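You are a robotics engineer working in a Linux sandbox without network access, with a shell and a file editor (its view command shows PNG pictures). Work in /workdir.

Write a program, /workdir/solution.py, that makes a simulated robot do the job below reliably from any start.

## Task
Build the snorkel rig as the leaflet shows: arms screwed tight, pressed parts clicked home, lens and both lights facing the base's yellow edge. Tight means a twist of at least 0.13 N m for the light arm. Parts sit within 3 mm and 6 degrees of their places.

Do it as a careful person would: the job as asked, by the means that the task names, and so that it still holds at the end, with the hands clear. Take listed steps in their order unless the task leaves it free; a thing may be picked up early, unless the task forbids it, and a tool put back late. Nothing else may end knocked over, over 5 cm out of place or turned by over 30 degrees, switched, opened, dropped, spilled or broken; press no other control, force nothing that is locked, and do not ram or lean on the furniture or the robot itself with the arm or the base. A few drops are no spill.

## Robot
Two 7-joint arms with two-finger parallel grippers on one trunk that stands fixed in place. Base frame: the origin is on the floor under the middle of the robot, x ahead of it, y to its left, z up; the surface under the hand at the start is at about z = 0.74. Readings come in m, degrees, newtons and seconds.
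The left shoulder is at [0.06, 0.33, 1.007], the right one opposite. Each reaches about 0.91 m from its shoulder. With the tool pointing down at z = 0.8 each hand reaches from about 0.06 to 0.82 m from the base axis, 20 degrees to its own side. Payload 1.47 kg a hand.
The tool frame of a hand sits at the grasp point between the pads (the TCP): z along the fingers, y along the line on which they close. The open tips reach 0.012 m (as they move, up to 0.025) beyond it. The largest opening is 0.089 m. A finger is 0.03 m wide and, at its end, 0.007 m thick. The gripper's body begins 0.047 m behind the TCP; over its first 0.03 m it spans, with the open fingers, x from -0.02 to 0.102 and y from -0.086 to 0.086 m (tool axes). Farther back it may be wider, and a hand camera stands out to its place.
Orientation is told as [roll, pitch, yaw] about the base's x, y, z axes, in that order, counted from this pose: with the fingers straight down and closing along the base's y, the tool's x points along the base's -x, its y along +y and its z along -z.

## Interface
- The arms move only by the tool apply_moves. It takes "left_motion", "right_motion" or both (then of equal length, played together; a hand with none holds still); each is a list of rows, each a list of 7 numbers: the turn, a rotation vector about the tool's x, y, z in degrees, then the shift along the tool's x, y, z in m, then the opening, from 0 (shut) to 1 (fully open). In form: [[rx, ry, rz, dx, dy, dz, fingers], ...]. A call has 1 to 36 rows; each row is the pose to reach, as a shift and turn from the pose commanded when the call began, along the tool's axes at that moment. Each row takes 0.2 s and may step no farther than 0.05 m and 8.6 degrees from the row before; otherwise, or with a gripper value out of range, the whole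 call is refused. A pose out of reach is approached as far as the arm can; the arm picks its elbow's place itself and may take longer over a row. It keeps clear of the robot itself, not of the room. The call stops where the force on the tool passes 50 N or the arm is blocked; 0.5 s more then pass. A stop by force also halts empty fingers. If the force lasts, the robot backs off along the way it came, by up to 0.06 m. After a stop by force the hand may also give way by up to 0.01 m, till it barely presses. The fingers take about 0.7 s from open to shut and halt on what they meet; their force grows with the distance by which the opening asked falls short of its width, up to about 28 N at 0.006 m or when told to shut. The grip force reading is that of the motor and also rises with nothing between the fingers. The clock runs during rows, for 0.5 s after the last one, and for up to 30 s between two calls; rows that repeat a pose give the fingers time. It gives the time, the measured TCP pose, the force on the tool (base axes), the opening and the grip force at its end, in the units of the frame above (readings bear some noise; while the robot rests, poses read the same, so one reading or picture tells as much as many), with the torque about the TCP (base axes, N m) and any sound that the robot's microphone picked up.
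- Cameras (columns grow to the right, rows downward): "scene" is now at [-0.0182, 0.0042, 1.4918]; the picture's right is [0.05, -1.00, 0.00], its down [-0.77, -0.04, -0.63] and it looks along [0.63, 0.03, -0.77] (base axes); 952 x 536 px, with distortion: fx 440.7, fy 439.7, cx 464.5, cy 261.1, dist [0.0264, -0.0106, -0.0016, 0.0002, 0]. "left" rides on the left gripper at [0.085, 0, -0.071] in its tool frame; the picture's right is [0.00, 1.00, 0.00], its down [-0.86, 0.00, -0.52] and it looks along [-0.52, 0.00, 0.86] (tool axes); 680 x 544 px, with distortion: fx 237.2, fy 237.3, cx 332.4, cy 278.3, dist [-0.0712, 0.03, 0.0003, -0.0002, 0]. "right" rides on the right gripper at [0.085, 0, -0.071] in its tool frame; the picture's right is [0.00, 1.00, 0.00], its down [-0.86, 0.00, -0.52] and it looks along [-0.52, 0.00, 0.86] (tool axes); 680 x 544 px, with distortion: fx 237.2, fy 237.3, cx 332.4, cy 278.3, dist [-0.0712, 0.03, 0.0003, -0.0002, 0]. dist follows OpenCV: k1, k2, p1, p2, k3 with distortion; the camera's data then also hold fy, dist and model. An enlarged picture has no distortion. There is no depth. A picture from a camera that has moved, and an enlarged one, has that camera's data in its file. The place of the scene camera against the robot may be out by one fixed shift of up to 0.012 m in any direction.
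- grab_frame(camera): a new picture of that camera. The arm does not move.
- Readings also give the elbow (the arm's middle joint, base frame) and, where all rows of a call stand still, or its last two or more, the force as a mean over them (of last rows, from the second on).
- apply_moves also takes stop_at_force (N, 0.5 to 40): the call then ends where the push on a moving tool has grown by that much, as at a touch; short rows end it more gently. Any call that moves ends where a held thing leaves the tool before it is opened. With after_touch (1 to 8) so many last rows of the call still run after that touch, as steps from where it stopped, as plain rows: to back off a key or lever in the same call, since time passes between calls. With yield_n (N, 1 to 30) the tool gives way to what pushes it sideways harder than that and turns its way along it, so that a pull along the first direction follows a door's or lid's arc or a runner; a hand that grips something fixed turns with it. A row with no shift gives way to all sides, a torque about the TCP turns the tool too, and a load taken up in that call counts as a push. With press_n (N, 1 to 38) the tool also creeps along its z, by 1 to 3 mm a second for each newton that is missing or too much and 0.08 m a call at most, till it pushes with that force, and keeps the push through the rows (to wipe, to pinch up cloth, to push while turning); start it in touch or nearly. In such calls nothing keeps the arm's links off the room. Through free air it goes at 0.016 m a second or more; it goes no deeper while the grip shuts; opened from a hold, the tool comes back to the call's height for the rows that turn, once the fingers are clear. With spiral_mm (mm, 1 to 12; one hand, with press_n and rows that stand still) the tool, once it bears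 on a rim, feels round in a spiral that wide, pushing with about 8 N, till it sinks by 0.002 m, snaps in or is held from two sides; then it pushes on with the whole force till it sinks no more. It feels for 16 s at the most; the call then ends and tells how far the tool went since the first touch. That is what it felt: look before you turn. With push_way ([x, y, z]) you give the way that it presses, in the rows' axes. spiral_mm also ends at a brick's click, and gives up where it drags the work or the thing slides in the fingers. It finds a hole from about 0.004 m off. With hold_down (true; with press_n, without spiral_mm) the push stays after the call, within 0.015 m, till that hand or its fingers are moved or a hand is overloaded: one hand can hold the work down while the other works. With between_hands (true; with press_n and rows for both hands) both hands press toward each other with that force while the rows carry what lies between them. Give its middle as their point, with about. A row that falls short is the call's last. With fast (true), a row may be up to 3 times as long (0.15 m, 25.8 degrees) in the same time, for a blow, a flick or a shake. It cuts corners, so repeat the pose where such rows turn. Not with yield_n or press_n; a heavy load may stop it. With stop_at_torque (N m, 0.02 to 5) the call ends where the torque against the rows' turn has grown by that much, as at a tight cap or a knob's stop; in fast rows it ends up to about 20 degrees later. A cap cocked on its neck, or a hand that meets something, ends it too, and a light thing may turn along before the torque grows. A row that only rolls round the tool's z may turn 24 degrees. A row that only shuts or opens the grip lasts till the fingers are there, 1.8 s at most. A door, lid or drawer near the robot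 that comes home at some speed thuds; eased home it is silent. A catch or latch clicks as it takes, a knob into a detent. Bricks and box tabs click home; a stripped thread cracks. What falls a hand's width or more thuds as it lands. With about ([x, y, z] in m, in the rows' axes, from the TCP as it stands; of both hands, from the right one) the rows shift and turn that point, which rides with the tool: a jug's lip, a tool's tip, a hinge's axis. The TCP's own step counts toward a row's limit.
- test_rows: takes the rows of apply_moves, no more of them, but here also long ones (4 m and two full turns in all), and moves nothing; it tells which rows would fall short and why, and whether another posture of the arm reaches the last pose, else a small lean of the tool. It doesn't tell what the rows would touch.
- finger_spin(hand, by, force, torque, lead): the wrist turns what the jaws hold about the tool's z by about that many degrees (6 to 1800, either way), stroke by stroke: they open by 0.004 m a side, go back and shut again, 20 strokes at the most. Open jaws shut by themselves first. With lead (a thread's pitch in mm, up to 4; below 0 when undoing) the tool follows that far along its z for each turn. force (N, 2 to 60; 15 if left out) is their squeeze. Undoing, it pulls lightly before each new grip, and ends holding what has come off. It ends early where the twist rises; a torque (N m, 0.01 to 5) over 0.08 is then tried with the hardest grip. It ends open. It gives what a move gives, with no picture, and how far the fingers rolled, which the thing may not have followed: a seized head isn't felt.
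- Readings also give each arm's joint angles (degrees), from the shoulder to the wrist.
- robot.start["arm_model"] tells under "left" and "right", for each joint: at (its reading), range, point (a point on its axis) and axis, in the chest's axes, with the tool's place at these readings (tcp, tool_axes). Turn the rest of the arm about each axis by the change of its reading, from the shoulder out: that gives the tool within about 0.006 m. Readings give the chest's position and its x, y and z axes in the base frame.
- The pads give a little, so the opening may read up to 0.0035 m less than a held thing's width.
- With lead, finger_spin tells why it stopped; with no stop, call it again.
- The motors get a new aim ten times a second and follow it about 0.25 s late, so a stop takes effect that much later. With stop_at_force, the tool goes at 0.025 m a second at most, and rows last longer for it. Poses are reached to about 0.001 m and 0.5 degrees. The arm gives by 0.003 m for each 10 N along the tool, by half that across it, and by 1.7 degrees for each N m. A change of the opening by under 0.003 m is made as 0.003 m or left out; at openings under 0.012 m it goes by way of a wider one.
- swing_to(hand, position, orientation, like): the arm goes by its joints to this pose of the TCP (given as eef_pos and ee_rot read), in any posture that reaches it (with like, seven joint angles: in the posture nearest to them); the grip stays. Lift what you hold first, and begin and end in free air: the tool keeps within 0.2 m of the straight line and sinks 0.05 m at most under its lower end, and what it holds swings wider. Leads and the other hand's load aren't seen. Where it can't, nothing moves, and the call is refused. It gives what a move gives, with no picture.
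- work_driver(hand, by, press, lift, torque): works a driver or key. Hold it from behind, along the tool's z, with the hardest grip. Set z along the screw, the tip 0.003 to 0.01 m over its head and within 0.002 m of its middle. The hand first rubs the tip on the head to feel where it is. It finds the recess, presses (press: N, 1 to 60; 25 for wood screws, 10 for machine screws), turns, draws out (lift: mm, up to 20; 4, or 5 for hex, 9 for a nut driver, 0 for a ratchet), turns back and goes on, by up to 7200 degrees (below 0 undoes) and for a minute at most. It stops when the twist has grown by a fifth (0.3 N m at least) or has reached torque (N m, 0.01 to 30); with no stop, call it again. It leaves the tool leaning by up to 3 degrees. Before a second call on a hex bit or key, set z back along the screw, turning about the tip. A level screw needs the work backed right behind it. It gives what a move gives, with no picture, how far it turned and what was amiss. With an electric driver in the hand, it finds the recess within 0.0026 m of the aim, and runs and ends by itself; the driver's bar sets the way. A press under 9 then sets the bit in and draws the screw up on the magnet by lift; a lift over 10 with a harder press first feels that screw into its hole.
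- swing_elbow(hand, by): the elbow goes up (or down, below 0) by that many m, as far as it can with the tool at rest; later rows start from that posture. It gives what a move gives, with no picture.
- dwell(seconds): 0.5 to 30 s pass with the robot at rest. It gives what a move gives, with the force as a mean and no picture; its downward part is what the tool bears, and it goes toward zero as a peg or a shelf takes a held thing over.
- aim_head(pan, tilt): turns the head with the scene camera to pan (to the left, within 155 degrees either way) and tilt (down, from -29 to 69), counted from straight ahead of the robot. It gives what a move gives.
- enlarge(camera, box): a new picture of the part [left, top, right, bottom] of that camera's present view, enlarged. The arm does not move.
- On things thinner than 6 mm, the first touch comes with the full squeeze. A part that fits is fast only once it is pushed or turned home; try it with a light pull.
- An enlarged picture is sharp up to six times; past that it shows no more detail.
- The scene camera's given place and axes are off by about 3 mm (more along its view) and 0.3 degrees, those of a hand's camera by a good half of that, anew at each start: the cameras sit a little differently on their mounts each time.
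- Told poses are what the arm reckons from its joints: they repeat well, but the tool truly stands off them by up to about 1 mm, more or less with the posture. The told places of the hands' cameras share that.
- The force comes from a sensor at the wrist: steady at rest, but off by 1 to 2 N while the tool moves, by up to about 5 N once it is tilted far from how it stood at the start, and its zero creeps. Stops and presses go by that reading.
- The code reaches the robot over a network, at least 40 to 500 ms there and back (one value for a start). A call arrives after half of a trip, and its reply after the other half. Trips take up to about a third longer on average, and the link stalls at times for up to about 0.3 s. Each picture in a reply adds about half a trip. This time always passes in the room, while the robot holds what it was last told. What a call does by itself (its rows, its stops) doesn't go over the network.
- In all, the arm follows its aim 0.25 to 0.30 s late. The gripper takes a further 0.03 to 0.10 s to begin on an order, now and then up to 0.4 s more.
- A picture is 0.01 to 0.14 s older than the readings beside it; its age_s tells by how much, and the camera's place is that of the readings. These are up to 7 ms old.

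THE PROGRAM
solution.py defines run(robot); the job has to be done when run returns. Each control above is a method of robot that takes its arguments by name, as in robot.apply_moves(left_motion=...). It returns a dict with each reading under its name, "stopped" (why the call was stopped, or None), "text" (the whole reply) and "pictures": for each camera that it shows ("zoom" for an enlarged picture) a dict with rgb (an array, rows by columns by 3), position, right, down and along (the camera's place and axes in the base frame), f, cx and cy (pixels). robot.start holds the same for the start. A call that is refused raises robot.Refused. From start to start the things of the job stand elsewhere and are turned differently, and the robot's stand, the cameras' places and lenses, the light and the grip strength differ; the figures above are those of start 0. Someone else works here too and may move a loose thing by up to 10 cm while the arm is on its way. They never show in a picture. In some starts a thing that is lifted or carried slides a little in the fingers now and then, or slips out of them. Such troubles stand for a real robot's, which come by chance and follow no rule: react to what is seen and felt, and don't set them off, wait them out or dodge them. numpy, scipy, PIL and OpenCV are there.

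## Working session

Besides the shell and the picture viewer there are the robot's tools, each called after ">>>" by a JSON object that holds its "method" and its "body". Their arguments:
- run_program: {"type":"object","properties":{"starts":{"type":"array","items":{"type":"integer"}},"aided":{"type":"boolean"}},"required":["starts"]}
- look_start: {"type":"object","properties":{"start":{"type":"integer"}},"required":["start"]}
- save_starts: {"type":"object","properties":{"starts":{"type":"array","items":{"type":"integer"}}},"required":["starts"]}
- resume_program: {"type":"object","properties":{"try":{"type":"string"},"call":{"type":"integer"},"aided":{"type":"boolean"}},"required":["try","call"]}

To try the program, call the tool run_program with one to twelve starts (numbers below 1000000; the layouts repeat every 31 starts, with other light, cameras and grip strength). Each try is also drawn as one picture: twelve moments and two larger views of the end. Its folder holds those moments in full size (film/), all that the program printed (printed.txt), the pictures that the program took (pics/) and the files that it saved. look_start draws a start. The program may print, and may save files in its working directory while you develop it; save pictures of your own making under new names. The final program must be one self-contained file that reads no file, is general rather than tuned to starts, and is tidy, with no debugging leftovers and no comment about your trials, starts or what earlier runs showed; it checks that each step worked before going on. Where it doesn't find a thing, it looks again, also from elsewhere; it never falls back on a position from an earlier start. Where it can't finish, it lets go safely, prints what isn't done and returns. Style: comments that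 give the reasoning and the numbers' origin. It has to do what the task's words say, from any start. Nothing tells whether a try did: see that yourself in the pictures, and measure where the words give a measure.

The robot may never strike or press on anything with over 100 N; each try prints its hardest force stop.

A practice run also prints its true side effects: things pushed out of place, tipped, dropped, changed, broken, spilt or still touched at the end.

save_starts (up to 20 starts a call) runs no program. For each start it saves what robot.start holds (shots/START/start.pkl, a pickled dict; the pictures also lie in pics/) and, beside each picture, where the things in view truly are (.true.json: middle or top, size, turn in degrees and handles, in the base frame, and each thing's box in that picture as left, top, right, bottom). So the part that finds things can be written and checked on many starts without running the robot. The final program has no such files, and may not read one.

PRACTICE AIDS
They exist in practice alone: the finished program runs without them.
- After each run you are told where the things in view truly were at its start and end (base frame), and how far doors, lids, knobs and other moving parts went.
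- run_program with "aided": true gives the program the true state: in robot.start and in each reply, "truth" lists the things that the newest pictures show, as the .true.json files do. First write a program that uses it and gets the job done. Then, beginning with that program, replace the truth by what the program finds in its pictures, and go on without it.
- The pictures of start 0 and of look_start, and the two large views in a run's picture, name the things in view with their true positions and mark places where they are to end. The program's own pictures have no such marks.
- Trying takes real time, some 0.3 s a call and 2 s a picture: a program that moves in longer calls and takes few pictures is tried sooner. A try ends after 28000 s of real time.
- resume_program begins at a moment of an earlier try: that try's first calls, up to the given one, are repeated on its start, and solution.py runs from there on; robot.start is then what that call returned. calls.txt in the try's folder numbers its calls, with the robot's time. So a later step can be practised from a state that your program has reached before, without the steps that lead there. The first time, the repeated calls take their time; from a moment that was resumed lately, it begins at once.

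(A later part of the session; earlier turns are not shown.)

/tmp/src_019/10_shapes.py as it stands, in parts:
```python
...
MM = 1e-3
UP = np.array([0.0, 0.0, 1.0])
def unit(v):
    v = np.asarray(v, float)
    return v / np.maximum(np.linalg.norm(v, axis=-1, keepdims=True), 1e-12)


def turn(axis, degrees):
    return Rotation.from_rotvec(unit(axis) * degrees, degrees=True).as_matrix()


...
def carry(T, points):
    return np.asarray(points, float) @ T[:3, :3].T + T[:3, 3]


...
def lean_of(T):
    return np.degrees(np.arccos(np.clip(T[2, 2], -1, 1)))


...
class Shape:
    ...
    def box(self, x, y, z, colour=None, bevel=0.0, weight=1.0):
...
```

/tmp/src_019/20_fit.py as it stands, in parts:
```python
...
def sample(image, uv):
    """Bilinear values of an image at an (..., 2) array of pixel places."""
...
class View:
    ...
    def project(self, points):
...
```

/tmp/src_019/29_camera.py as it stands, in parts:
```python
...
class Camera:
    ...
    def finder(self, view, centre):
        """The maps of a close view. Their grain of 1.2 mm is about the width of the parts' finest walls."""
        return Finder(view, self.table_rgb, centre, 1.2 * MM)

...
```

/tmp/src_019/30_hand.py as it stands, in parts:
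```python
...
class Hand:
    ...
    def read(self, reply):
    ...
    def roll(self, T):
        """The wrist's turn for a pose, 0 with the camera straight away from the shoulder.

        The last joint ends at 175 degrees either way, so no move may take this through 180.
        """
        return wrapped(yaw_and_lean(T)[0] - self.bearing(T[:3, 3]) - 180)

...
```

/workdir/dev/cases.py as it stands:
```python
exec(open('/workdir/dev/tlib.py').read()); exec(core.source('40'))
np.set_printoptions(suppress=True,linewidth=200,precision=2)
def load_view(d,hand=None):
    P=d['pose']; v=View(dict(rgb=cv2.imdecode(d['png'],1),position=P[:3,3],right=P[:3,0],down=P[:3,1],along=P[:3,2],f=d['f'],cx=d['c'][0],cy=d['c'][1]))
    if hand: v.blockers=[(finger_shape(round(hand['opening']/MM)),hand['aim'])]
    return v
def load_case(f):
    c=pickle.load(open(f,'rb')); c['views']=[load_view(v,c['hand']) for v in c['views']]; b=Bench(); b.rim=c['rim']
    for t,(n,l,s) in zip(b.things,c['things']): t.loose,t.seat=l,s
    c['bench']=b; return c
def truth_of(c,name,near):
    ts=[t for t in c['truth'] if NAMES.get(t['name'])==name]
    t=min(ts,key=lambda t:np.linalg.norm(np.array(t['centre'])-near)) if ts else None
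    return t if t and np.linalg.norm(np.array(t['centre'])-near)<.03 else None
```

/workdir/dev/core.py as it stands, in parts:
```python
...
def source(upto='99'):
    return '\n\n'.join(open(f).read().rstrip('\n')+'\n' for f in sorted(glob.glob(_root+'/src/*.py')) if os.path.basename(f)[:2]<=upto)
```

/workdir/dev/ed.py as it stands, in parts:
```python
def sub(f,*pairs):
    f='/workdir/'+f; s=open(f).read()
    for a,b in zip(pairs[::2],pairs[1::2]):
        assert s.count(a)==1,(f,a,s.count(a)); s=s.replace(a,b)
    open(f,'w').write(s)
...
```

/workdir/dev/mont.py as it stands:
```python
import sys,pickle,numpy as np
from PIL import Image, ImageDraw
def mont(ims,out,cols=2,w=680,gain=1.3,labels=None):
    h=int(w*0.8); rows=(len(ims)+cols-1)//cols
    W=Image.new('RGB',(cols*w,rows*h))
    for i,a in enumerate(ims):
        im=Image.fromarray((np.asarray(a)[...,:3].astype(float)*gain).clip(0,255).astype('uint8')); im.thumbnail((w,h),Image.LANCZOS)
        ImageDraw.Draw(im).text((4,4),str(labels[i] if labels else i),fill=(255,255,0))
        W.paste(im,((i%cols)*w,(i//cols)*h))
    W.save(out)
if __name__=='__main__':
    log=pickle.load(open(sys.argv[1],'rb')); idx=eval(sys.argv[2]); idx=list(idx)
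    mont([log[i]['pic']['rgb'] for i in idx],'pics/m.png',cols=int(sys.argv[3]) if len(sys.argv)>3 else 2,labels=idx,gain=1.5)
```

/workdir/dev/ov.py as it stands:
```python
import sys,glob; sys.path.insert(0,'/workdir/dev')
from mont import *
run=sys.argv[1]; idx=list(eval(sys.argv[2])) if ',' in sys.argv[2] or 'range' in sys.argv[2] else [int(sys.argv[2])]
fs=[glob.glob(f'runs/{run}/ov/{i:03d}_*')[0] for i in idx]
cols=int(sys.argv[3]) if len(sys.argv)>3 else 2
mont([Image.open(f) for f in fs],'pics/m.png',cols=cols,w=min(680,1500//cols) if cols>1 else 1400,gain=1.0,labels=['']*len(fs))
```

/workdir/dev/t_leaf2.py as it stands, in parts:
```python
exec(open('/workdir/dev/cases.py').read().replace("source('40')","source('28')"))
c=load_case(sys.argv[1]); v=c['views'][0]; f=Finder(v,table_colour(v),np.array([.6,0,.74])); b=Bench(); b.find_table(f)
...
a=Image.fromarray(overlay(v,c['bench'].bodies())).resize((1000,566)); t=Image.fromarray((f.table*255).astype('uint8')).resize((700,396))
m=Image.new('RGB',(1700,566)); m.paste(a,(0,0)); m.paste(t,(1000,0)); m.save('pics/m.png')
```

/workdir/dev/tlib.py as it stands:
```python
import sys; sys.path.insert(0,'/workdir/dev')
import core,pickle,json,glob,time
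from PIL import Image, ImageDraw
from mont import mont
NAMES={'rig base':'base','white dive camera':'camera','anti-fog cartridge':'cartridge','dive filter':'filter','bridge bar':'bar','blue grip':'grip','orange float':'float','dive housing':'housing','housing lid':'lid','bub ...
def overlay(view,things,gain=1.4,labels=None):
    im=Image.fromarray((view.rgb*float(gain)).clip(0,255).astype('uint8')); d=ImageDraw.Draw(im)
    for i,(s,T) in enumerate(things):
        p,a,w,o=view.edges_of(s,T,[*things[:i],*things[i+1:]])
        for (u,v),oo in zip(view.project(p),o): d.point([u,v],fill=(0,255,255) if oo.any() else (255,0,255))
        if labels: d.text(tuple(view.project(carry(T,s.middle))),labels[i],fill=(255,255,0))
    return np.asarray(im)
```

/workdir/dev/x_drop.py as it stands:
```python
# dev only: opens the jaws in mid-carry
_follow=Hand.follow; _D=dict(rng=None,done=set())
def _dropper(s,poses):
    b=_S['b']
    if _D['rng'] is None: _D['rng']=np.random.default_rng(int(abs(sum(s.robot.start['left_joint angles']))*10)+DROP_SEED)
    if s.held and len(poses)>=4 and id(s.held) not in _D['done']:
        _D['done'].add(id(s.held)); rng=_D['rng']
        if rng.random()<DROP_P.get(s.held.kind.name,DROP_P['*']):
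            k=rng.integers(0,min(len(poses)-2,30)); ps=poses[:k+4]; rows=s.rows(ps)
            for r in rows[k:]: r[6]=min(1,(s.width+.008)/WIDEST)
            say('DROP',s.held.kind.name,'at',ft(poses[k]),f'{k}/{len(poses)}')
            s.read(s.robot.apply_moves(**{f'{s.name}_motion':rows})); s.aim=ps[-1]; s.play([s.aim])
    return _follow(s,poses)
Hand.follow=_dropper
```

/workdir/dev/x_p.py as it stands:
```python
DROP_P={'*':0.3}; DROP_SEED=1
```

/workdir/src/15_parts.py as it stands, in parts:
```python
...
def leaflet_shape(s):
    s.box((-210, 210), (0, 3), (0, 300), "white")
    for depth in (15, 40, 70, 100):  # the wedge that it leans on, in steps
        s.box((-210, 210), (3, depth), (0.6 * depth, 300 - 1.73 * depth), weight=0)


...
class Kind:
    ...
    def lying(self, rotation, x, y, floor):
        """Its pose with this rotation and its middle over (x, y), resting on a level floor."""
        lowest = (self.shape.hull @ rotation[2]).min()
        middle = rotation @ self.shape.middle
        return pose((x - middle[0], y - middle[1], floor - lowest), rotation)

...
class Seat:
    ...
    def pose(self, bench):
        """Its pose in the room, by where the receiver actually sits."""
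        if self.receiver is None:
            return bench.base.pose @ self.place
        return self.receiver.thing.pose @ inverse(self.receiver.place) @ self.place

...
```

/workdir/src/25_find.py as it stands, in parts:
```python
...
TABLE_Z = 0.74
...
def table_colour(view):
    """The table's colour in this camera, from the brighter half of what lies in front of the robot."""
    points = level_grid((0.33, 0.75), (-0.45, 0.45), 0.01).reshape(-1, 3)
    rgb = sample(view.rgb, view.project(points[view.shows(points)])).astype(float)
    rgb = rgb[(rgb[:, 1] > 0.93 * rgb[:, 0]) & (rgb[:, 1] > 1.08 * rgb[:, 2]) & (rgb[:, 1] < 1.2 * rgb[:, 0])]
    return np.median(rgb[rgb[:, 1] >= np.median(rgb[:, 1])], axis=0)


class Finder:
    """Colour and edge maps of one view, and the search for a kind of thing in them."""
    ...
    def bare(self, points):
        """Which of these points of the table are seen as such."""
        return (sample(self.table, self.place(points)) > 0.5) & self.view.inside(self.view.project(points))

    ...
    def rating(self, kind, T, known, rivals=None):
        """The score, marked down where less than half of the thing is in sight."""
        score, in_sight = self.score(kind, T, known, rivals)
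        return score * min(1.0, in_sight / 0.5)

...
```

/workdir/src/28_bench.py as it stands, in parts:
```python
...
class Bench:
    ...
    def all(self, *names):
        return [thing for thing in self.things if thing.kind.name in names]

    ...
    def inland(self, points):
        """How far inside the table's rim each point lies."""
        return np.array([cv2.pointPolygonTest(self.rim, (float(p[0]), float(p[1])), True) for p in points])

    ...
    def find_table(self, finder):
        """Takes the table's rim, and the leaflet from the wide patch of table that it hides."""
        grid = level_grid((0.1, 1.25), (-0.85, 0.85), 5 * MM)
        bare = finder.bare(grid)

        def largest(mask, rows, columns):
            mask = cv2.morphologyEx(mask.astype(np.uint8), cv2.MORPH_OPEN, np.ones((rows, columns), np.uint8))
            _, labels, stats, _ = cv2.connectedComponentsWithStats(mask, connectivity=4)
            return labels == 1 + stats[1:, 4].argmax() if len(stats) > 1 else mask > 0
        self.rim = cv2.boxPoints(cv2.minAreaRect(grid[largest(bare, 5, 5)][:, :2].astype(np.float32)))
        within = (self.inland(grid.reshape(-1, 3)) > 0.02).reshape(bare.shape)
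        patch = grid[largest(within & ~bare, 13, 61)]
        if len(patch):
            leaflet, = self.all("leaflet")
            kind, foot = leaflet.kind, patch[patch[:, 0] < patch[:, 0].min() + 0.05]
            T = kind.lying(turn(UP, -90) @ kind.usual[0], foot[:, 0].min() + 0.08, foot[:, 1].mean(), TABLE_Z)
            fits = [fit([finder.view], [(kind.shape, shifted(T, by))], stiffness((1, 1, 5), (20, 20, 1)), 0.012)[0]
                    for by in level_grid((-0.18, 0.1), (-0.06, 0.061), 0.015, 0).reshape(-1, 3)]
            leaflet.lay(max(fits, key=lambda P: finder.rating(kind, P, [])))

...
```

```bash
cd /workdir && python3 - <<'EOF'
exec(open('/workdir/dev/cases.py').read().replace("source('40')","source('28')"))
from scipy.optimize import least_squares
for r in ['018_start11','019_start2','019_start3','019_start9','018_start5','018_start12','019_start10']:
    c=load_case(f'runs/{r}/cases/001_survey.pkl'); v=c['views'][0]; l=c['bench'].all('leaflet')[0]; T0=l.pose
    P=np.array([[-210,0,0],[210,0,0],[210,0,300],[-210,0,300]])*MM; uv=v.project(carry(T0,P))
    # refine each side by strongest outer gradient
    g=v.smooth; lines=[]
    for a,b in zip(uv,np.roll(uv,-1,0)):
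        t=unit(b-a); n=np.array([t[1],-t[0]]); n*=np.sign(n@(a-uv.mean(0))); best=None
        s=np.linspace(.1,.9,60)[:,None]
        sc={}
        for o1 in np.arange(-20,40,1.):
            for o2 in np.arange(o1-12,o1+13,1.):
                p=a+(b-a)*s+n*(o1+(o2-o1)*s); sc[o1,o2]=np.median((sample(g,p-1.5*n)-sample(g,p+1.5*n)).sum(1))
        top=max(sc.values()); o1,o2=max([k for k in sc if sc[k]>.5*top],key=lambda k:k[0]+k[1]); o1,o2=max([k for k in sc if abs(k[0]-o1)<4 and abs(k[1]-o2)<4],key=sc.get)
        lines.append(np.cross([*(a+n*o1),1],[*(b+n*o2),1]))
    cs=np.array([np.cross(lines[i-1],lines[i]) for i in range(4)]); cs=cs[:,:2]/cs[:,2:]
    def res(p):
        x,y,yaw,tilt,w,h=p; R=turn(UP,yaw)@turn(X,-tilt); return (v.project(carry(pose((x,y,.742),R),P*(w/420,1,h/300)))-cs).ravel()
    s=least_squares(res,[*T0[:2,3],-90,30,420,300],x_scale=[.01,.01,1,1,10,10]); print(r,s.x.round(3).tolist(),np.abs(s.fun).max().round(1),T0[:3,3].round(3),round(lean_of(T0),1))
EOF
```

```text
018_start11 [0.784, -0.086, -92.416, 29.915, 421.226, 300.923] 0.8 [ 0.78 -0.09  0.74] 30.1
019_start2 [0.829, 0.034, -88.886, 30.436, 426.971, 304.069] 0.8 [0.83 0.03 0.74] 30.0
019_start3 [0.874, -0.024, -91.154, 31.506, 427.647, 305.182] 1.0 [ 0.88 -0.02  0.74] 30.4
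019_start9 [0.844, -0.077, -91.918, 30.483, 425.235, 303.284] 0.4 [ 0.84 -0.08  0.75] 31.7
018_start5 [0.773, -0.15, -92.254, 29.555, 425.083, 303.659] 0.8 [ 0.77 -0.16  0.74] 31.9
018_start12 [0.704, 0.083, -90.681, 30.587, 405.896, 325.451] 0.7 [0.75 0.08 0.74] 30.1
019_start10 [0.803, -0.061, -90.944, 30.076, 427.534, 305.723] 0.9 [ 0.81 -0.07  0.74] 29.4
```

```bash
cd /workdir && cat > /tmp/e.py <<'EOF'
exec(open('/workdir/dev/ed.py').read())
sub('src/15_parts.py', "s.box((-210, 210), (0, 3), (0, 300)", "s.box((-212.5, 212.5), (0, 3), (0, 303)")
sub('src/28_bench.py', '''        self.rim = cv2.boxPoints(cv2.minAreaRect(grid[largest(bare, 5, 5)][:, :2].astype(np.float32)))
        within = (self.inland(grid.reshape(-1, 3)) > 0.02).reshape(bare.shape)
        patch = grid[largest(within & ~bare, 13, 61)]
''', '''        top = largest(finder.bare(grid), 5, 5)
        self.rim = cv2.boxPoints(cv2.minAreaRect(grid[top][:, :2].astype(np.float32)))
        within = (self.inland(grid.reshape(-1, 3)) > 0.02).reshape(top.shape)
        patch = grid[largest(within & ~top, 9, 61)]
''', '''        bare = finder.bare(grid)

        def largest''', '''
        def largest''',
'''            T = kind.lying(turn(UP, -90) @ kind.usual[0], foot[:, 0].min() + 0.08, foot[:, 1].mean(), TABLE_Z)
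''', '''            T = pose((foot[:, 0].min(), foot[:, 1].mean(), TABLE_Z), turn(UP, -90) @ kind.usual[0])
''')
EOF
python3 /tmp/e.py; python3 - <<'EOF'
exec(open('/workdir/dev/cases.py').read().replace("source('40')","source('28')"))
ims=[]
for f_ in sorted(glob.glob('runs/01[6-9]*/cases/001_survey.pkl')):
    c=load_case(f_); v=c['views'][0]; f=Finder(v,table_colour(v),np.array([.6,0,.74])); b=Bench(); t0=time.time(); b.find_table(f); l=b.all('leaflet')[0]
    print(f_[5:17],(l.pose[:3,3]*1e3).round(),round(b.rim[:,0].max()-l.pose[0,3],3),round(f.rating(l.kind,l.pose,[]),2),end=' | ')
    if 'start12' in f_ or 'start38' in f_ or 'start17' in f_:
        u=v.project(l.middle).astype(int); ims.append(overlay(v,[l.body],1.1)[max(0,u[1]-200):u[1]+200,u[0]-250:u[0]+250])
m=Image.new('RGB',(2000,400)); [m.paste(Image.fromarray(i),(500*k,0)) for k,i in enumerate(ims)]; m.save('pics/m.png')
EOF
```

```text
016_start0/c [837. -14. 745.] 0.198 0.81 | 016_start1/c [ 786. -107.  747.] 0.199 0.8 | 016_start17/ [806.  11. 741.] 0.224 0.82 | 016_start34/ [862. -31. 743.] 0.208 0.81 | 016_start38/ [785.  49. 738.] 0.23 0.84 | 016_start44/ [849. -86. 745.] 0.197 0.81 | 017_start10/ [797. -62. 748.] 0.203 0.79 | 017_start11/ [785. -91. 738.] 0.195 0.8 | 017_start12/ [760.  85. 738.] 0.23 0.79 | 017_start2/c [827.  32. 744.] 0.2 0.83 | 017_start3/c [871. -27. 745.] 0.219 0.84 | 017_start5/c [ 771. -151.  744.] 0.214 0.83 | 017_start8/c [841.  46. 743.] 0.199 0.84 | 017_start9/c [845. -78. 742.] 0.19 0.81 | 018_start10/ [796. -62. 749.] 0.204 0.79 | 018_start11/ [791. -89. 735.] 0.189 0.79 | 018_start12/ [760.  85. 738.] 0.23 0.8 | 018_start3/c [871. -27. 745.] 0.219 0.84 | 018_start5/c [ 771. -151.  744.] 0.214 0.83 | 019_start10/ [797. -62. 748.] 0.203 0.78 | 019_start2/c [827.  32. 743.]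 0.198 0.81 | 019_start3/c [871. -27. 745.] 0.214 0.84 | 019_start9/c [845. -78. 741.] 0.185 0.82 | 
```

View /workdir/pics/m.png

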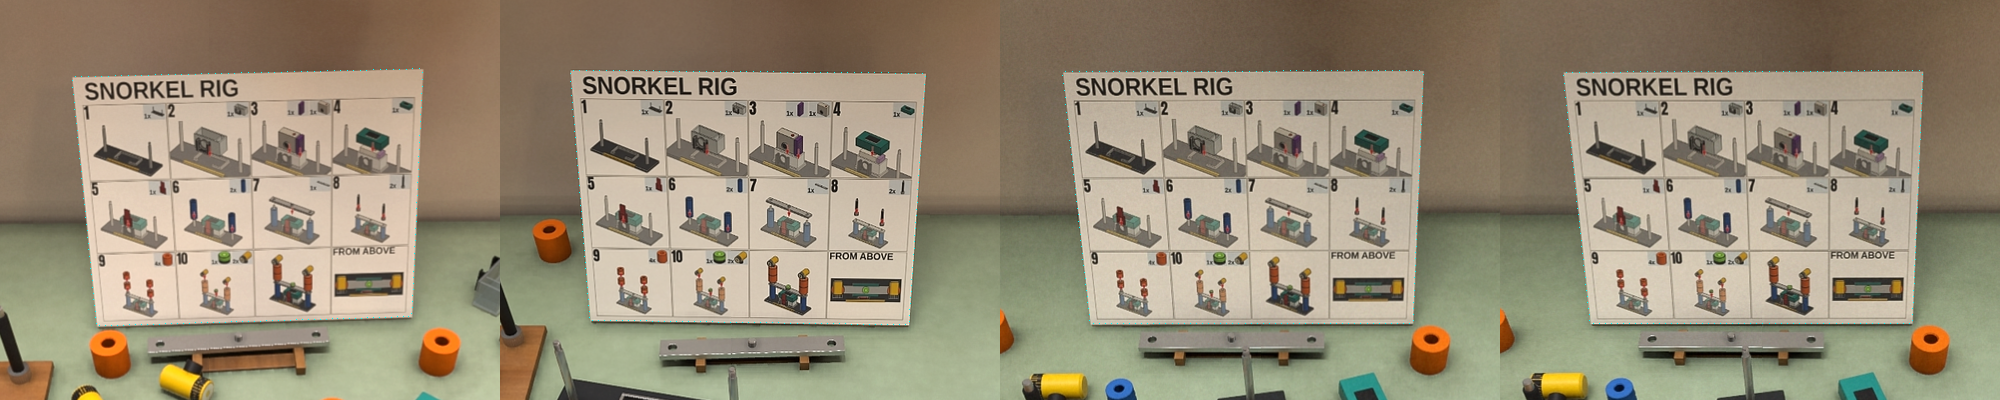

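```bash
cd /workdir && W=190 dev/lg 019_start3 | awk '$1+0>=670 && $1+0<=760' | cut -c1-190; python3 dev/ov.py 019_start3 87,89,90,91,92,93 3
```

```text
674c386 go l [400 -100 886]y135l[0 0] 11s 
674c387 LOW inspect arm l [401.1 -98.7 740.4]y-45.0l0.3 d[0.4 1.6 1.2]r[0.1 -0.1 0 ] 0.54 n2 #87
681c390 LOW inspect arm l d[-0.1 -0.2 1.2]r[0.4 0 -0.2] 0.61 n3 #88
692c395 go l [576 199 960]y162l[0 0] 4s 
692c398 hold arm w15.6 d[0 0.2 0 ]r[0.2 -0.7 0 ] [0.77 0.8 ] #89
692c398 rig d[-3.3 1.7 0.6]r[0.2 0 0 ] met0.63/7 err[-2.8 0.7 0 ]y-1t0/0 #90
692c398 mouth base d[-0.2 0.1 0 ]r[0 0 0] met0.81 #91
699c400 apply l d[0.5 -1 14.6] F[0.6, 0.2, -0.9] Tz-0.01 w15.6 FORCE 
703c401 apply l {'press_n': 5, 'spiral_mm': 3} d[4.1 -0.3 8 ] F[1.0, 0.1, 0.0] Tz0.0 w15.6 it sank and bears again, or is held from two sides
705c402 apply l d[4.2 -0.3 8 ] F[0.4, 0.6, 0.4] Tz-0.02 w15.6 FORCE 
705c402 STUCK
712c407 TROUBLE the arm is caught
712c407 ===== arm [-100 0 104] cpu194
715c409 STUDY arm
721c412 go l [528 179 1003]y162l[0 0] 6s 
721c413 inspect arm l [564.1 168.6 851 ]y-17.5l0.9 d[-1.5 2 -0.9]r[0 1.3 0 ] 0.78 n1 #92
725c415 go l [478 160 1002]y42l[0 0] 4s 
725c416 inspect arm l [564 167.5 849.3]y-17.5l0.8 d[-0.2 -0.7 -1.7]r[-0.4 -0.2 0 ] 0.74 n2 #93
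725c416 route arm 0.2s l1(0.2)d42w16 l0(0.4)d42w16
731c419 go l [566 168 996]y133l[0 1] 5s 
731c420 inspect arm l [563.7 167.6 849.7]y132.5l0.2 d[-1 -0.4 0.4]r[0.5 -0.7 0 ] 0.74 n3 #94
735c423 inspect arm l d[-0.2 -0.1 -0.7]r[0 -0.3 0 ] 0.8 n3 #95
738c426 apply l d[0.3 0.5 5.5] F[0.6, 0.5, 0.2] Tz0.0 w16.0 FORCE 
```

View /workdir/pics/m.png

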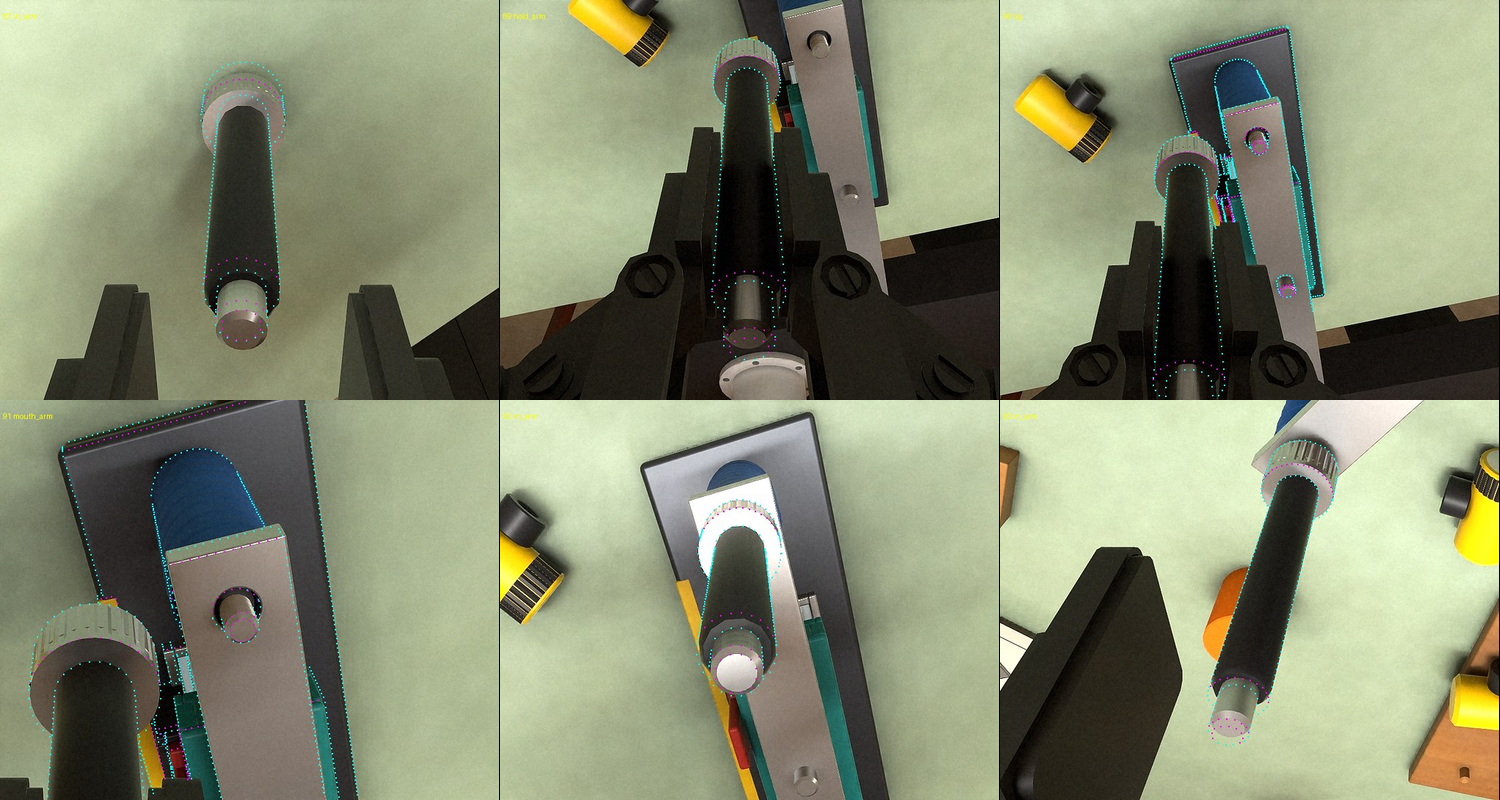

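```bash
cd /workdir && echo "DROP_P={'*':0.3}; DROP_SEED=2" > dev/x_p.py && dev/mk dev/x_p.py dev/x_drop.py && rm -rf /tmp/src_020 && cp -r src /tmp/src_020
```

```text
(no output)
```

>>> {"method": "run_program", "body": {"starts": [33,35,36,37,39,45], "aided": true}}

```text
start 33: the program ran to its end; ended at 2882 s after 1663 calls; force stops 0; side effects: none; picture: runs/020_start33/film.png
truly, at the start (base frame, m): rig base middle [0.61, 0.059, 0.797], turned -87.0 degrees; white dive camera middle [0.671, -0.442, 0.766], turned 94.0 degrees; anti-fog cartridge middle [0.58, -0.29, 0.766], turned -45.0 degrees; dive filter middle [0.665, -0.278, 0.78], turned -86.0 degrees; bridge bar middle [0.762, 0.098, 0.762], turned -81.0 degrees; blue grip middle [0.528, 0.16, 0.782], turned 73.0 degrees; orange float middle [0.363, 0.316, 0.761], turned 164.0 degrees; orange float middle [0.629, 0.246, 0.761], turned -58.0 degrees; blue grip middle [0.402, 0.236, 0.782], turned 48.0 degrees; orange float middle [0.888, -0.221, 0.761], turned 178.0 degrees; orange float middle [0.718, -0.12, 0.761], turned -144.0 degrees; dive housing middle [0.476, -0.032, 0.761], turned 55.0 degrees; housing lid middle [0.394, -0.17, 0.753], turned -170.0 degrees; bubble level middle [0.547, -0.143, 0.748], turned -45.0 degrees; light arm middle [0.691, 0.454, 0.809], turned -84.0 degrees; dive light middle [0.59, 0.529, 0.755], turned -126.0 degrees
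truly, at the end (base frame, m): rig base middle [0.603, 0.046, 0.797], turned -87.0 degrees; white dive camera middle [0.604, 0.054, 0.781], turned -87.0 degrees; anti-fog cartridge middle [0.606, 0.014, 0.781], turned 93.0 degrees; dive filter middle [0.577, 0.053, 0.788], turned 93.0 degrees; bridge bar middle [0.604, 0.047, 0.844], turned -87.0 degrees; blue grip middle [0.599, 0.146, 0.793], turned 76.0 degrees; orange float middle [0.599, 0.146, 0.923], turned 11.0 degrees; orange float middle [0.599, 0.146, 0.881], turned -85.0 degrees; blue grip middle [0.609, -0.053, 0.793], turned 21.0 degrees; orange float middle [0.965, -0.369, 0.763], turned -143.0 degrees; orange float middle [0.61, -0.053, 0.881], turned -127.0 degrees; dive housing middle [0.598, 0.046, 0.772], turned -87.0 degrees; housing lid middle [0.604, 0.046, 0.8], turned 93.0 degrees; bubble level middle [0.547, -0.143, 0.748], turned -45.0 degrees; light arm middle [0.61, -0.054, 0.901], turned -131.0 degrees; dive light middle [0.59, 0.529, 0.755], turned -126.0 degrees
Stopped: the float is nowhere to be seen. Not mounted: float, level, light, light

start 35: the program ran to its end; ended at 2755 s after 1497 calls; force stops 0; side effects: rig light on the floor; picture: runs/020_start35/film.png
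truly, at the start (base frame, m): rig base middle [0.589, -0.044, 0.797], turned -92.0 degrees; white dive camera middle [0.402, -0.13, 0.766], turned 59.0 degrees; anti-fog cartridge middle [0.5, -0.384, 0.766], turned -51.0 degrees; dive filter middle [0.628, -0.47, 0.78], turned -75.0 degrees; bridge bar middle [0.723, -0.153, 0.748], turned -102.0 degrees; blue grip middle [0.631, 0.128, 0.782], turned 140.0 degrees; orange float middle [0.794, 0.124, 0.761], turned -154.0 degrees; orange float middle [0.688, 0.053, 0.761], turned 30.0 degrees; blue grip middle [0.496, -0.024, 0.782], turned -105.0 degrees; orange float middle [0.626, -0.357, 0.761], turned -84.0 degrees; orange float middle [0.583, -0.234, 0.761], turned 164.0 degrees; dive housing middle [0.463, -0.231, 0.761], turned 104.0 degrees; housing lid middle [0.334, -0.297, 0.753], turned 83.0 degrees; bubble level middle [0.44, -0.358, 0.748], turned -149.0 degrees; light arm middle [0.582, 0.369, 0.809], turned -59.0 degrees; dive light middle [0.433, 0.333, 0.762], turned 101.0 degrees
truly, at the end (base frame, m): rig base middle [0.586, -0.048, 0.797], turned -92.0 degrees; white dive camera middle [0.587, -0.04, 0.781], turned -92.0 degrees; anti-fog cartridge middle [0.585, -0.081, 0.781], turned 88.0 degrees; dive filter middle [0.561, -0.04, 0.788], turned 88.0 degrees; bridge bar middle [0.587, -0.048, 0.844], turned -92.0 degrees; blue grip middle [0.59, 0.052, 0.793], turned 109.0 degrees; orange float middle [0.591, 0.052, 0.923], turned 152.0 degrees; orange float middle [0.59, 0.052, 0.881], turned 27.0 degrees; blue grip middle [0.584, -0.148, 0.793], turned -122.0 degrees; orange float middle [0.584, -0.148, 0.923], turned -71.0 degrees; orange float middle [0.584, -0.149, 0.881],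 turned 147.0 degrees; dive housing middle [0.58, -0.048, 0.772], turned -92.0 degrees; housing lid middle [0.587, -0.048, 0.8], turned 88.0 degrees; bubble level middle [0.587, -0.048, 0.853], turned -119.0 degrees; light arm middle [0.584, -0.148, 0.901], turned -159.0 degrees; dive light middle [-0.237, 0.613, 0.015], turned 85.0 degrees
Stopped: the light is nowhere to be seen. Not mounted: light

start 36: the program ran to its end; ended at 1266 s after 604 calls; force stops 0; side effects: none; picture: runs/020_start36/film.png
truly, at the start (base frame, m): rig base middle [0.452, -0.114, 0.797], turned -179.0 degrees; white dive camera middle [0.553, -0.214, 0.766], turned -115.0 degrees; anti-fog cartridge middle [0.463, -0.447, 0.766], turned -77.0 degrees; dive filter middle [0.706, -0.362, 0.78], turned -85.0 degrees; bridge bar middle [0.439, 0.061, 0.748], turned -179.0 degrees; blue grip middle [0.459, 0.349, 0.782], turned -141.0 degrees; orange float middle [0.673, 0.062, 0.761], turned 57.0 degrees; orange float middle [0.814, 0.125, 0.761], turned 34.0 degrees; blue grip middle [0.622, -0.089, 0.782], turned 82.0 degrees; orange float middle [0.699, -0.266, 0.761], turned 123.0 degrees; orange float middle [0.553, -0.385, 0.761], turned -102.0 degrees; dive housing middle [0.357, -0.269, 0.761], turned 37.0 degrees; housing lid middle [0.718, -0.501, 0.753], turned 167.0 degrees; bubble level middle [0.623, -0.279, 0.748], turned 176.0 degrees; light arm middle [0.691, 0.261, 0.809], turned -89.0 degrees; dive light middle [0.412, 0.148, 0.755], turned -171.0 degrees
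truly, at the end (base frame, m): rig base middle [0.452, -0.114, 0.797], turned -179.0 degrees; white dive camera middle [0.46, -0.115, 0.781], turned -179.0 degrees; anti-fog cartridge middle [0.419, -0.116, 0.781], turned 1.0 degrees; dive filter middle [0.459, -0.088, 0.788], turned 1.0 degrees; bridge bar middle [0.452, -0.114, 0.844], turned -179.0 degrees; blue grip middle [0.351, -0.116, 0.793], turned 159.0 degrees; orange float middle [0.551, -0.113, 0.923], turned 42.0 degrees; orange float middle [0.352, -0.117, 0.923], turned -10.0 degrees; blue grip middle [0.551, -0.114, 0.793], turned 69.0 degrees; orange float middle [0.552, -0.114, 0.881], turned 156.0 degrees; orange float middle [0.352, -0.116, 0.881], turned -72.0 degrees; dive housing middle [0.452, -0.108, 0.772], turned -179.0 degrees; housing lid middle [0.452, -0.115, 0.8], turned -179.0 degrees; bubble level middle [0.452, -0.114, 0.853], turned -153.0 degrees; light arm middle [0.352, -0.116, 0.901], turned -156.0 degrees; dive light middle [0.552, -0.113, 0.97], turned -180.0 degrees
The snorkel rig is built.

start 37: the program ran to its end; ended at 1065 s after 428 calls; force stops 0; side effects: none; picture: runs/020_start37/film.png
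truly, at the start (base frame, m): rig base middle [0.428, 0.099, 0.797], turned 169.0 degrees; white dive camera middle [0.656, -0.214, 0.766], turned 155.0 degrees; anti-fog cartridge middle [0.551, -0.436, 0.766], turned -57.0 degrees; dive filter middle [0.595, -0.343, 0.78], turned -91.0 degrees; bridge bar middle [0.648, 0.055, 0.762], turned -97.0 degrees; blue grip middle [0.811, 0.399, 0.782], turned -115.0 degrees; orange float middle [0.73, 0.419, 0.761], turned 123.0 degrees; orange float middle [0.736, 0.236, 0.761], turned -108.0 degrees; blue grip middle [0.853, 0.32, 0.782], turned -65.0 degrees; orange float middle [0.67, -0.335, 0.761], turned 144.0 degrees; orange float middle [0.393, -0.105, 0.761], turned -129.0 degrees; dive housing middle [0.467, -0.526, 0.761], turned -138.0 degrees; housing lid middle [0.543, -0.119, 0.753], turned -169.0 degrees; bubble level middle [0.404, -0.386, 0.748], turned -164.0 degrees; light arm middle [0.625, 0.396, 0.809], turned -78.0 degrees; dive light middle [0.517, 0.195, 0.755], turned -91.0 degrees
truly, at the end (base frame, m): rig base middle [0.427, 0.099, 0.797], turned 169.0 degrees; white dive camera middle [0.435, 0.097, 0.781], turned 169.0 degrees; anti-fog cartridge middle [0.394, 0.105, 0.781], turned -11.0 degrees; dive filter middle [0.439, 0.123, 0.788], turned -11.0 degrees; bridge bar middle [0.472, 0.156, 0.765], turned -73.0 degrees; blue grip middle [0.328, 0.117, 0.793], turned -156.0 degrees; orange float middle [0.73, 0.419, 0.761], turned 123.0 degrees; orange float middle [0.736, 0.236, 0.761], turned -108.0 degrees; blue grip middle [0.525, 0.08, 0.793], turned -91.0 degrees; orange float middle [0.67, -0.335, 0.761], turned 144.0 degrees; orange float middle [0.393, -0.105, 0.761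], turned -129.0 degrees; dive housing middle [0.428, 0.105, 0.772], turned 169.0 degrees; housing lid middle [0.426, 0.098, 0.8], turned 169.0 degrees; bubble level middle [0.404, -0.386, 0.748], turned -164.0 degrees; light arm middle [0.625, 0.396, 0.809], turned -78.0 degrees; dive light middle [0.401, -0.241, 0.755], turned -60.0 degrees
Stopped: no grasp takes the bar home. Not mounted: bar, arm, arm, float, float, float, float, level, light, light

start 39: the program ran to its end; ended at 1593 s after 747 calls; force stops 1, the hardest at 50 N; side effects: none; picture: runs/020_start39/film.png
truly, at the start (base frame, m): rig base middle [0.433, 0.017, 0.797], turned -169.0 degrees; white dive camera middle [0.773, -0.242, 0.766], turned -33.0 degrees; anti-fog cartridge middle [0.567, -0.396, 0.766], turned -68.0 degrees; dive filter middle [0.565, -0.322, 0.78], turned -115.0 degrees; bridge bar middle [0.649, 0.027, 0.748], turned -97.0 degrees; blue grip middle [0.44, 0.187, 0.782], turned -44.0 degrees; orange float middle [0.52, 0.228, 0.761], turned -77.0 degrees; orange float middle [0.739, 0.317, 0.761], turned 88.0 degrees; blue grip middle [0.756, 0.462, 0.782], turned -175.0 degrees; orange float middle [0.724, -0.377, 0.761], turned 155.0 degrees; orange float middle [0.653, -0.157, 0.761], turned -169.0 degrees; dive housing middle [0.431, -0.382, 0.761], turned 126.0 degrees; housing lid middle [0.521, -0.099, 0.753], turned -160.0 degrees; bubble level middle [0.7, -0.47, 0.748], turned -103.0 degrees; light arm middle [0.577, 0.39, 0.809], turned -114.0 degrees; dive light middle [0.499, 0.397, 0.767], turned -119.0 degrees
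truly, at the end (base frame, m): rig base middle [0.432, 0.017, 0.797], turned -170.0 degrees; white dive camera middle [0.44, 0.017, 0.781], turned -170.0 degrees; anti-fog cartridge middle [0.399, 0.011, 0.781], turned 10.0 degrees; dive filter middle [0.436, 0.043, 0.788], turned -170.0 degrees; bridge bar middle [0.432, 0.016, 0.844], turned 10.0 degrees; blue grip middle [0.53, 0.033, 0.793], turned -64.0 degrees; orange float middle [0.531, 0.033, 0.881], turned -97.0 degrees; orange float middle [0.531, 0.033, 0.923], turned 53.0 degrees; blue grip middle [0.334, -0.002, 0.793], turned 120.0 degrees; orange float middle [0.334, -0.001, 0.923], turned -150.0 degrees; orange float middle [0.333, -0.002, 0.881], turned -129.0 degrees; dive housing middle [0.431, 0.022, 0.772], turned -170.0 degrees; housing lid middle [0.432, 0.016, 0.8], turned -170.0 degrees; bubble level middle [0.432, 0.016, 0.853], turned -56.0 degrees; light arm middle [0.334, -0.002, 0.901], turned -179.0 degrees; dive light middle [0.334, -0.002, 0.97], turned -171.0 degrees
The snorkel rig is built.

start 45: the program ran to its end; ended at 1416 s after 642 calls; force stops 0; side effects: none; picture: runs/020_start45/film.png
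truly, at the start (base frame, m): rig base middle [0.584, -0.136, 0.797], turned -7.0 degrees; white dive camera middle [0.497, -0.412, 0.766], turned 107.0 degrees; anti-fog cartridge middle [0.397, -0.286, 0.766], turned -71.0 degrees; dive filter middle [0.485, -0.266, 0.78], turned -56.0 degrees; bridge bar middle [0.61, 0.135, 0.762], turned -86.0 degrees; blue grip middle [0.455, 0.262, 0.782], turned -98.0 degrees; orange float middle [0.689, 0.236, 0.761], turned -173.0 degrees; orange float middle [0.852, 0.325, 0.761], turned 76.0 degrees; blue grip middle [0.607, 0.323, 0.782], turned 86.0 degrees; orange float middle [0.57, -0.367, 0.761], turned -177.0 degrees; orange float middle [0.374, -0.188, 0.761], turned 16.0 degrees; dive housing middle [0.409, -0.002, 0.761], turned -173.0 degrees; housing lid middle [0.679, -0.301, 0.753], turned 42.0 degrees; bubble level middle [0.674, -0.382, 0.748], turned -150.0 degrees; light arm middle [0.667, 0.474, 0.809], turned -101.0 degrees; dive light middle [0.425, 0.373, 0.755], turned 103.0 degrees
truly, at the end (base frame, m): rig base middle [0.583, -0.137, 0.797], turned -8.0 degrees; white dive camera middle [0.575, -0.135, 0.781], turned -8.0 degrees; anti-fog cartridge middle [0.616, -0.141, 0.781], turned -8.0 degrees; dive filter middle [0.572, -0.161, 0.788], turned -8.0 degrees; bridge bar middle [0.583, -0.136, 0.844], turned -8.0 degrees; blue grip middle [0.484, -0.123, 0.793], turned -135.0 degrees; orange float middle [0.485, -0.123, 0.923], turned 149.0 degrees; orange float middle [0.683, -0.15, 0.923], turned 61.0 degrees; blue grip middle [0.683, -0.15, 0.793], turned -72.0 degrees; orange float middle [0.683, -0.15, 0.881], turned -154.0 degrees; orange float middle [0.484, -0.123, 0.881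], turned 38.0 degrees; dive housing middle [0.582, -0.142, 0.772], turned -8.0 degrees; housing lid middle [0.583, -0.136, 0.8], turned -8.0 degrees; bubble level middle [0.583, -0.136, 0.853], turned -127.0 degrees; light arm middle [0.682, -0.149, 0.901], turned 150.0 degrees; dive light middle [0.682, -0.149, 0.97], turned -8.0 degrees
The snorkel rig is built.
```

```bash
cd /workdir && sed -i 's/|thud|/|/' dev/nt && cat > dev/nd <<'EOF'
#!/bin/bash
# compact notable lines
W=${W:-150} /workdir/dev/nt "$@" | grep -v "SPIRAL\|NOGO.*slipped\|== " | sed 's/TROUBLE the \(.*\) slipped out of the hand/slip \1/; s/ at \[\([-0-9 ]*\)\]y.* [0-9]*\/[0-9]*$/ \1/'
EOF
chmod +x dev/nd; dev/nd 020_start33 | head -42; dev/nd 020_start35 | head -40; dev/nd 020_start37 | head -24
```

```text
## 020_start33
20c14 SEEK far 23s rest:0.00 housing:0.63 #1
95c32 slip housing
104c39 SEEK far 4s housing:0.69 [563.7 29.6 750 ]y-88.0l0.0 err[-3.8 -1.6 1 ]t26/0 #5
186c77 STUCK
227c100 STUCK
250c112 STUCK
252c113 TROUBLE the housing doesn't go in
255c115 slip housing
259c121 SEEK far 10s housing:0.00 #19
259c121 HUNT housing
278c125 LOW verify housing loose d[0.5 0.9 2 ]r[0.2 -1.4 0.1] [0.62 0.65 1 ] err[0.9 -2 0.3]y0t0/1 #20
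326c157 DROP cartridge 584 -107 952
332c159 slip cartridge
336c165 SEEK far 0s cartridge:0.93 [581.8 -111 740 ]y48.3l0.1 err[-1.2 -1 0 ]y0t0/0 #26
416c209 DROP camera 656 -249 951
419c211 slip camera
422c212 SHORT r [228 -182 1097]y70l[0 0] for [320 -530 1100]y140l[0 0] [-124 50 172 134 -6 95 161]
427c219 SEEK far 5s camera:0.69 [581.4 -381.5 755 ]y133.2l89.7 err[-4.5 1.4 0.4]t90/90 #37
545c284 SLID hold lid w44.8 d[0 0.1 9.8]r[-0.3 0 -0.2] [0.58 0.94] err[-1.2 -0.3 0.3]y-0t0/0 #52
590c312 slip filter
593c318 SEEK far 0s filter:0.93 [662.9 -279.5 746 ]y92.5l0.0 err[-2.2 -1.5 0 ]y-1t0/0 #61
622c336 DROP filter 650 -236 974
627c338 slip filter
631c344 SEEK far 1s filter:0.71 [698.3 -516.7 743.6]y10.7l87.7 err[-7.9 3.7 2.9]t90/88 #66
861c458 LOW inspect bar l d[0 0.2 0.2]r[-0.3 1.2 0 ] 0.59 n3 err[0 -0.7 -0.5]y0t0/2 #93
876c468 SLID hold bar w28.0 d[-1.3 0.1 5.4]r[-0.2 -0.1 0.1] [0.58 0.68] err[-0.4 0 -0.6]y-0t0/0 #94
918c496 SLID hold arm w16.0 d[-0.4 0 12.9]r[-0.2 0 0 ] [0.57 0.76] #105
1031c521 DROP arm 575 -23 1056
1038c523 slip arm
1042c529 SEEK far 1s arm:0.78 [436.3 -44.7 753.2]y-167.5l90.9 err[-0.7 -0.9 1.3]t93/91 #114
1101c564 LOW inspect arm r [401 -200.3 740.3]y-165.0l0.3 d[1.4 0.5 0.2]r[-0.4 0 0 ] 0.52 n2 err[1.1 0 0.4]t0/0 #121
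1276c620 DROP float 644 -99 1048
1280c622 slip float
1284c628 SEEK far 0s float:0.87 [577.2 -264 763 ]y135.4l89.8 err[-0.8 -2 0 ]t90/90 #135
1392c688 DROP float 527 170 1021
1398c690 slip float
1401c696 SEEK far 0s float:0.88 [549.9 -49.8 763 ]y-34.0l89.9 err[-0.2 -0.7 0 ]t90/90 #150
1520c760 DROP float 798 -208 1045
1525c762 slip float
1530c769 SEEK far 0s float:0.86 [949.1 -355.1 763.5]y105.0l90.7 err[-3.2 -2.8 0.2]t90/91 #165
1530c769 HUNT float
## 020_start35
20c14 SEEK far 31s #1
211c113 SLID hold lid w44.8 d[0 0.1 6.3]r[0.2 -0.1 -0.1] [0.67 0.92] err[-0.6 1.7 -0.1]y-0t1/0 #23
570c277 DROP arm 501 205 864
574c279 slip arm
588c287 SEEK far 1s arm:0.55 [505.7 235.3 763.2]y122.6l90.8 err[-16.1 -3.2 5.4]t101/91 #64
923c424 DROP float 744 138 1002
927c426 slip float
932c433 SEEK far 0s float:0.91 [778.7 247.1 740 ]y-0.0l0.1 err[0.8 0.1 0 ]t0/0 #95
1073c530 DROP light 388 51 945
1079c532 slip light
1084c538 SEEK far 1s light:0.78 [339.2 72.7 750.8]y-47.9l78.2 #118
1176c591 DROP light 422 321 999
1181c593 slip light
1186c599 SEEK far 0s light:0.00 #130
1186c599 HUNT light
1191c603 SEEK near 0s light:0.00 #131
1199c608 SEEK near 0s light:0.00 #132
1203c611 SEEK near 0s light:0.00 #133
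1208c615 SEEK near 15s light:0.00 #134
1226c618 SEEK near 0s light:0.00 #135
1233c622 SEEK near 8s light:0.00 #136
1249c626 SEEK near 0s light:0.00 #137
1251c629 SEEK near 0s light:0.00 #138
1253c632 SEEK near 8s light:0.00 #139
1266c635 SEEK near 0s light:0.00 #140
1268c638 SEEK near 0s light:0.00 #141
1278c642 SEEK near 0s light:0.00 #142
1288c646 SEEK near 0s light:0.00 #143
1295c650 SEEK near 0s light:0.00 #144
1299c653 SEEK near 0s light:0.00 #145
1303c656 SEEK near 0s light:0.00 #146
1305c659 SEEK near 0s light:0.00 #147
1307c662 SEEK near 0s light:0.00 #148
1310c665 SEEK near 0s light:0.00 #149
1313c668 SEEK near 0s light:0.00 #150
1315c671 SEEK near 0s light:0.00 #151
1315c671 TROUBLE the light is nowhere to be seen
1318c677 SEEK far 0s light:0.00 #152
1318c677 HUNT light
## 020_start37
24c14 SEEK far 14s rest:0.00 #1
230c108 TROUBLE the lid has moved
284c134 DROP lid 447 13 864
290c136 slip lid
298c143 SEEK far 0s lid:0.89 [450.1 4.4 740 ]y177.6l0.1 err[-0.9 0.4 -0.1]y1t0/0 #27
588c270 DROP bar 516 93 906
594c272 slip bar
597c278 SEEK far 3s bar:0.72 [481.7 153.7 748.5]y108.7l5.3 err[11 -4 -6.1]t88/5 #57
625c285 LOW inspect bar l [469.2 156.9 744.1]y108.3l20.4 d[-1 -1.9 2.3]r[-0.2 -12.9 -0.3] 0.6 n2 err[-3.7 -1.4 -11 ]t88/20 #59
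670c293 LOW inspect bar l [454.1 154.7 739.4]y-71.3l33.4 d[0 3.4 -0.8]r[-3 -2.1 3.8] 0.59 n2 err[-11.7 -1.2 -16.5]t88/33 #61
685c297 TROUBLE the hand met something over the bar
688c303 SEEK far 5s bar:0.20 kept #62
719c311 LOW inspect bar r [481.9 163.8 747.8]y112.4l83.5 d[4.4 -11.2 5.3]r[-17.8 -11.3 -173.9] 0.5 n2 err[4.1 2.5 -14.2]t88/83 #64
759c327 SLID hold light w62.0 d[0.5 0 3.5]r[0 0 0] [0.68 0.92] err[-0.5 0.1 1 ]t80/80 #67
774c337 TROUBLE no grasp takes the bar home
804c348 TROUBLE no grasp takes the bar home
851c361 LOW inspect bar l [475.7 155.5 750.4]y109.3l64.7 d[-2.3 -14.8 4.3]r[-2.3 6.4 1.9] 0.54 n2 err[-3.8 -2.5 -10.9]t61/65 #74
851c361 TROUBLE no grasp takes the bar home
860c367 SEEK far 2s bar:0.29 kept #75
883c374 TROUBLE no grasp takes the bar home
914c383 TROUBLE no grasp takes the bar home
946c394 LOW inspect bar l [479.4 157.4 766.2]y106.6l62.1 d[1.4 -1.2 5.2]r[0.3 -1.2 0.1] 0.61 n2 err[0.1 -0.4 5.2]t61/62 #81
946c394 TROUBLE no grasp takes the bar home
```

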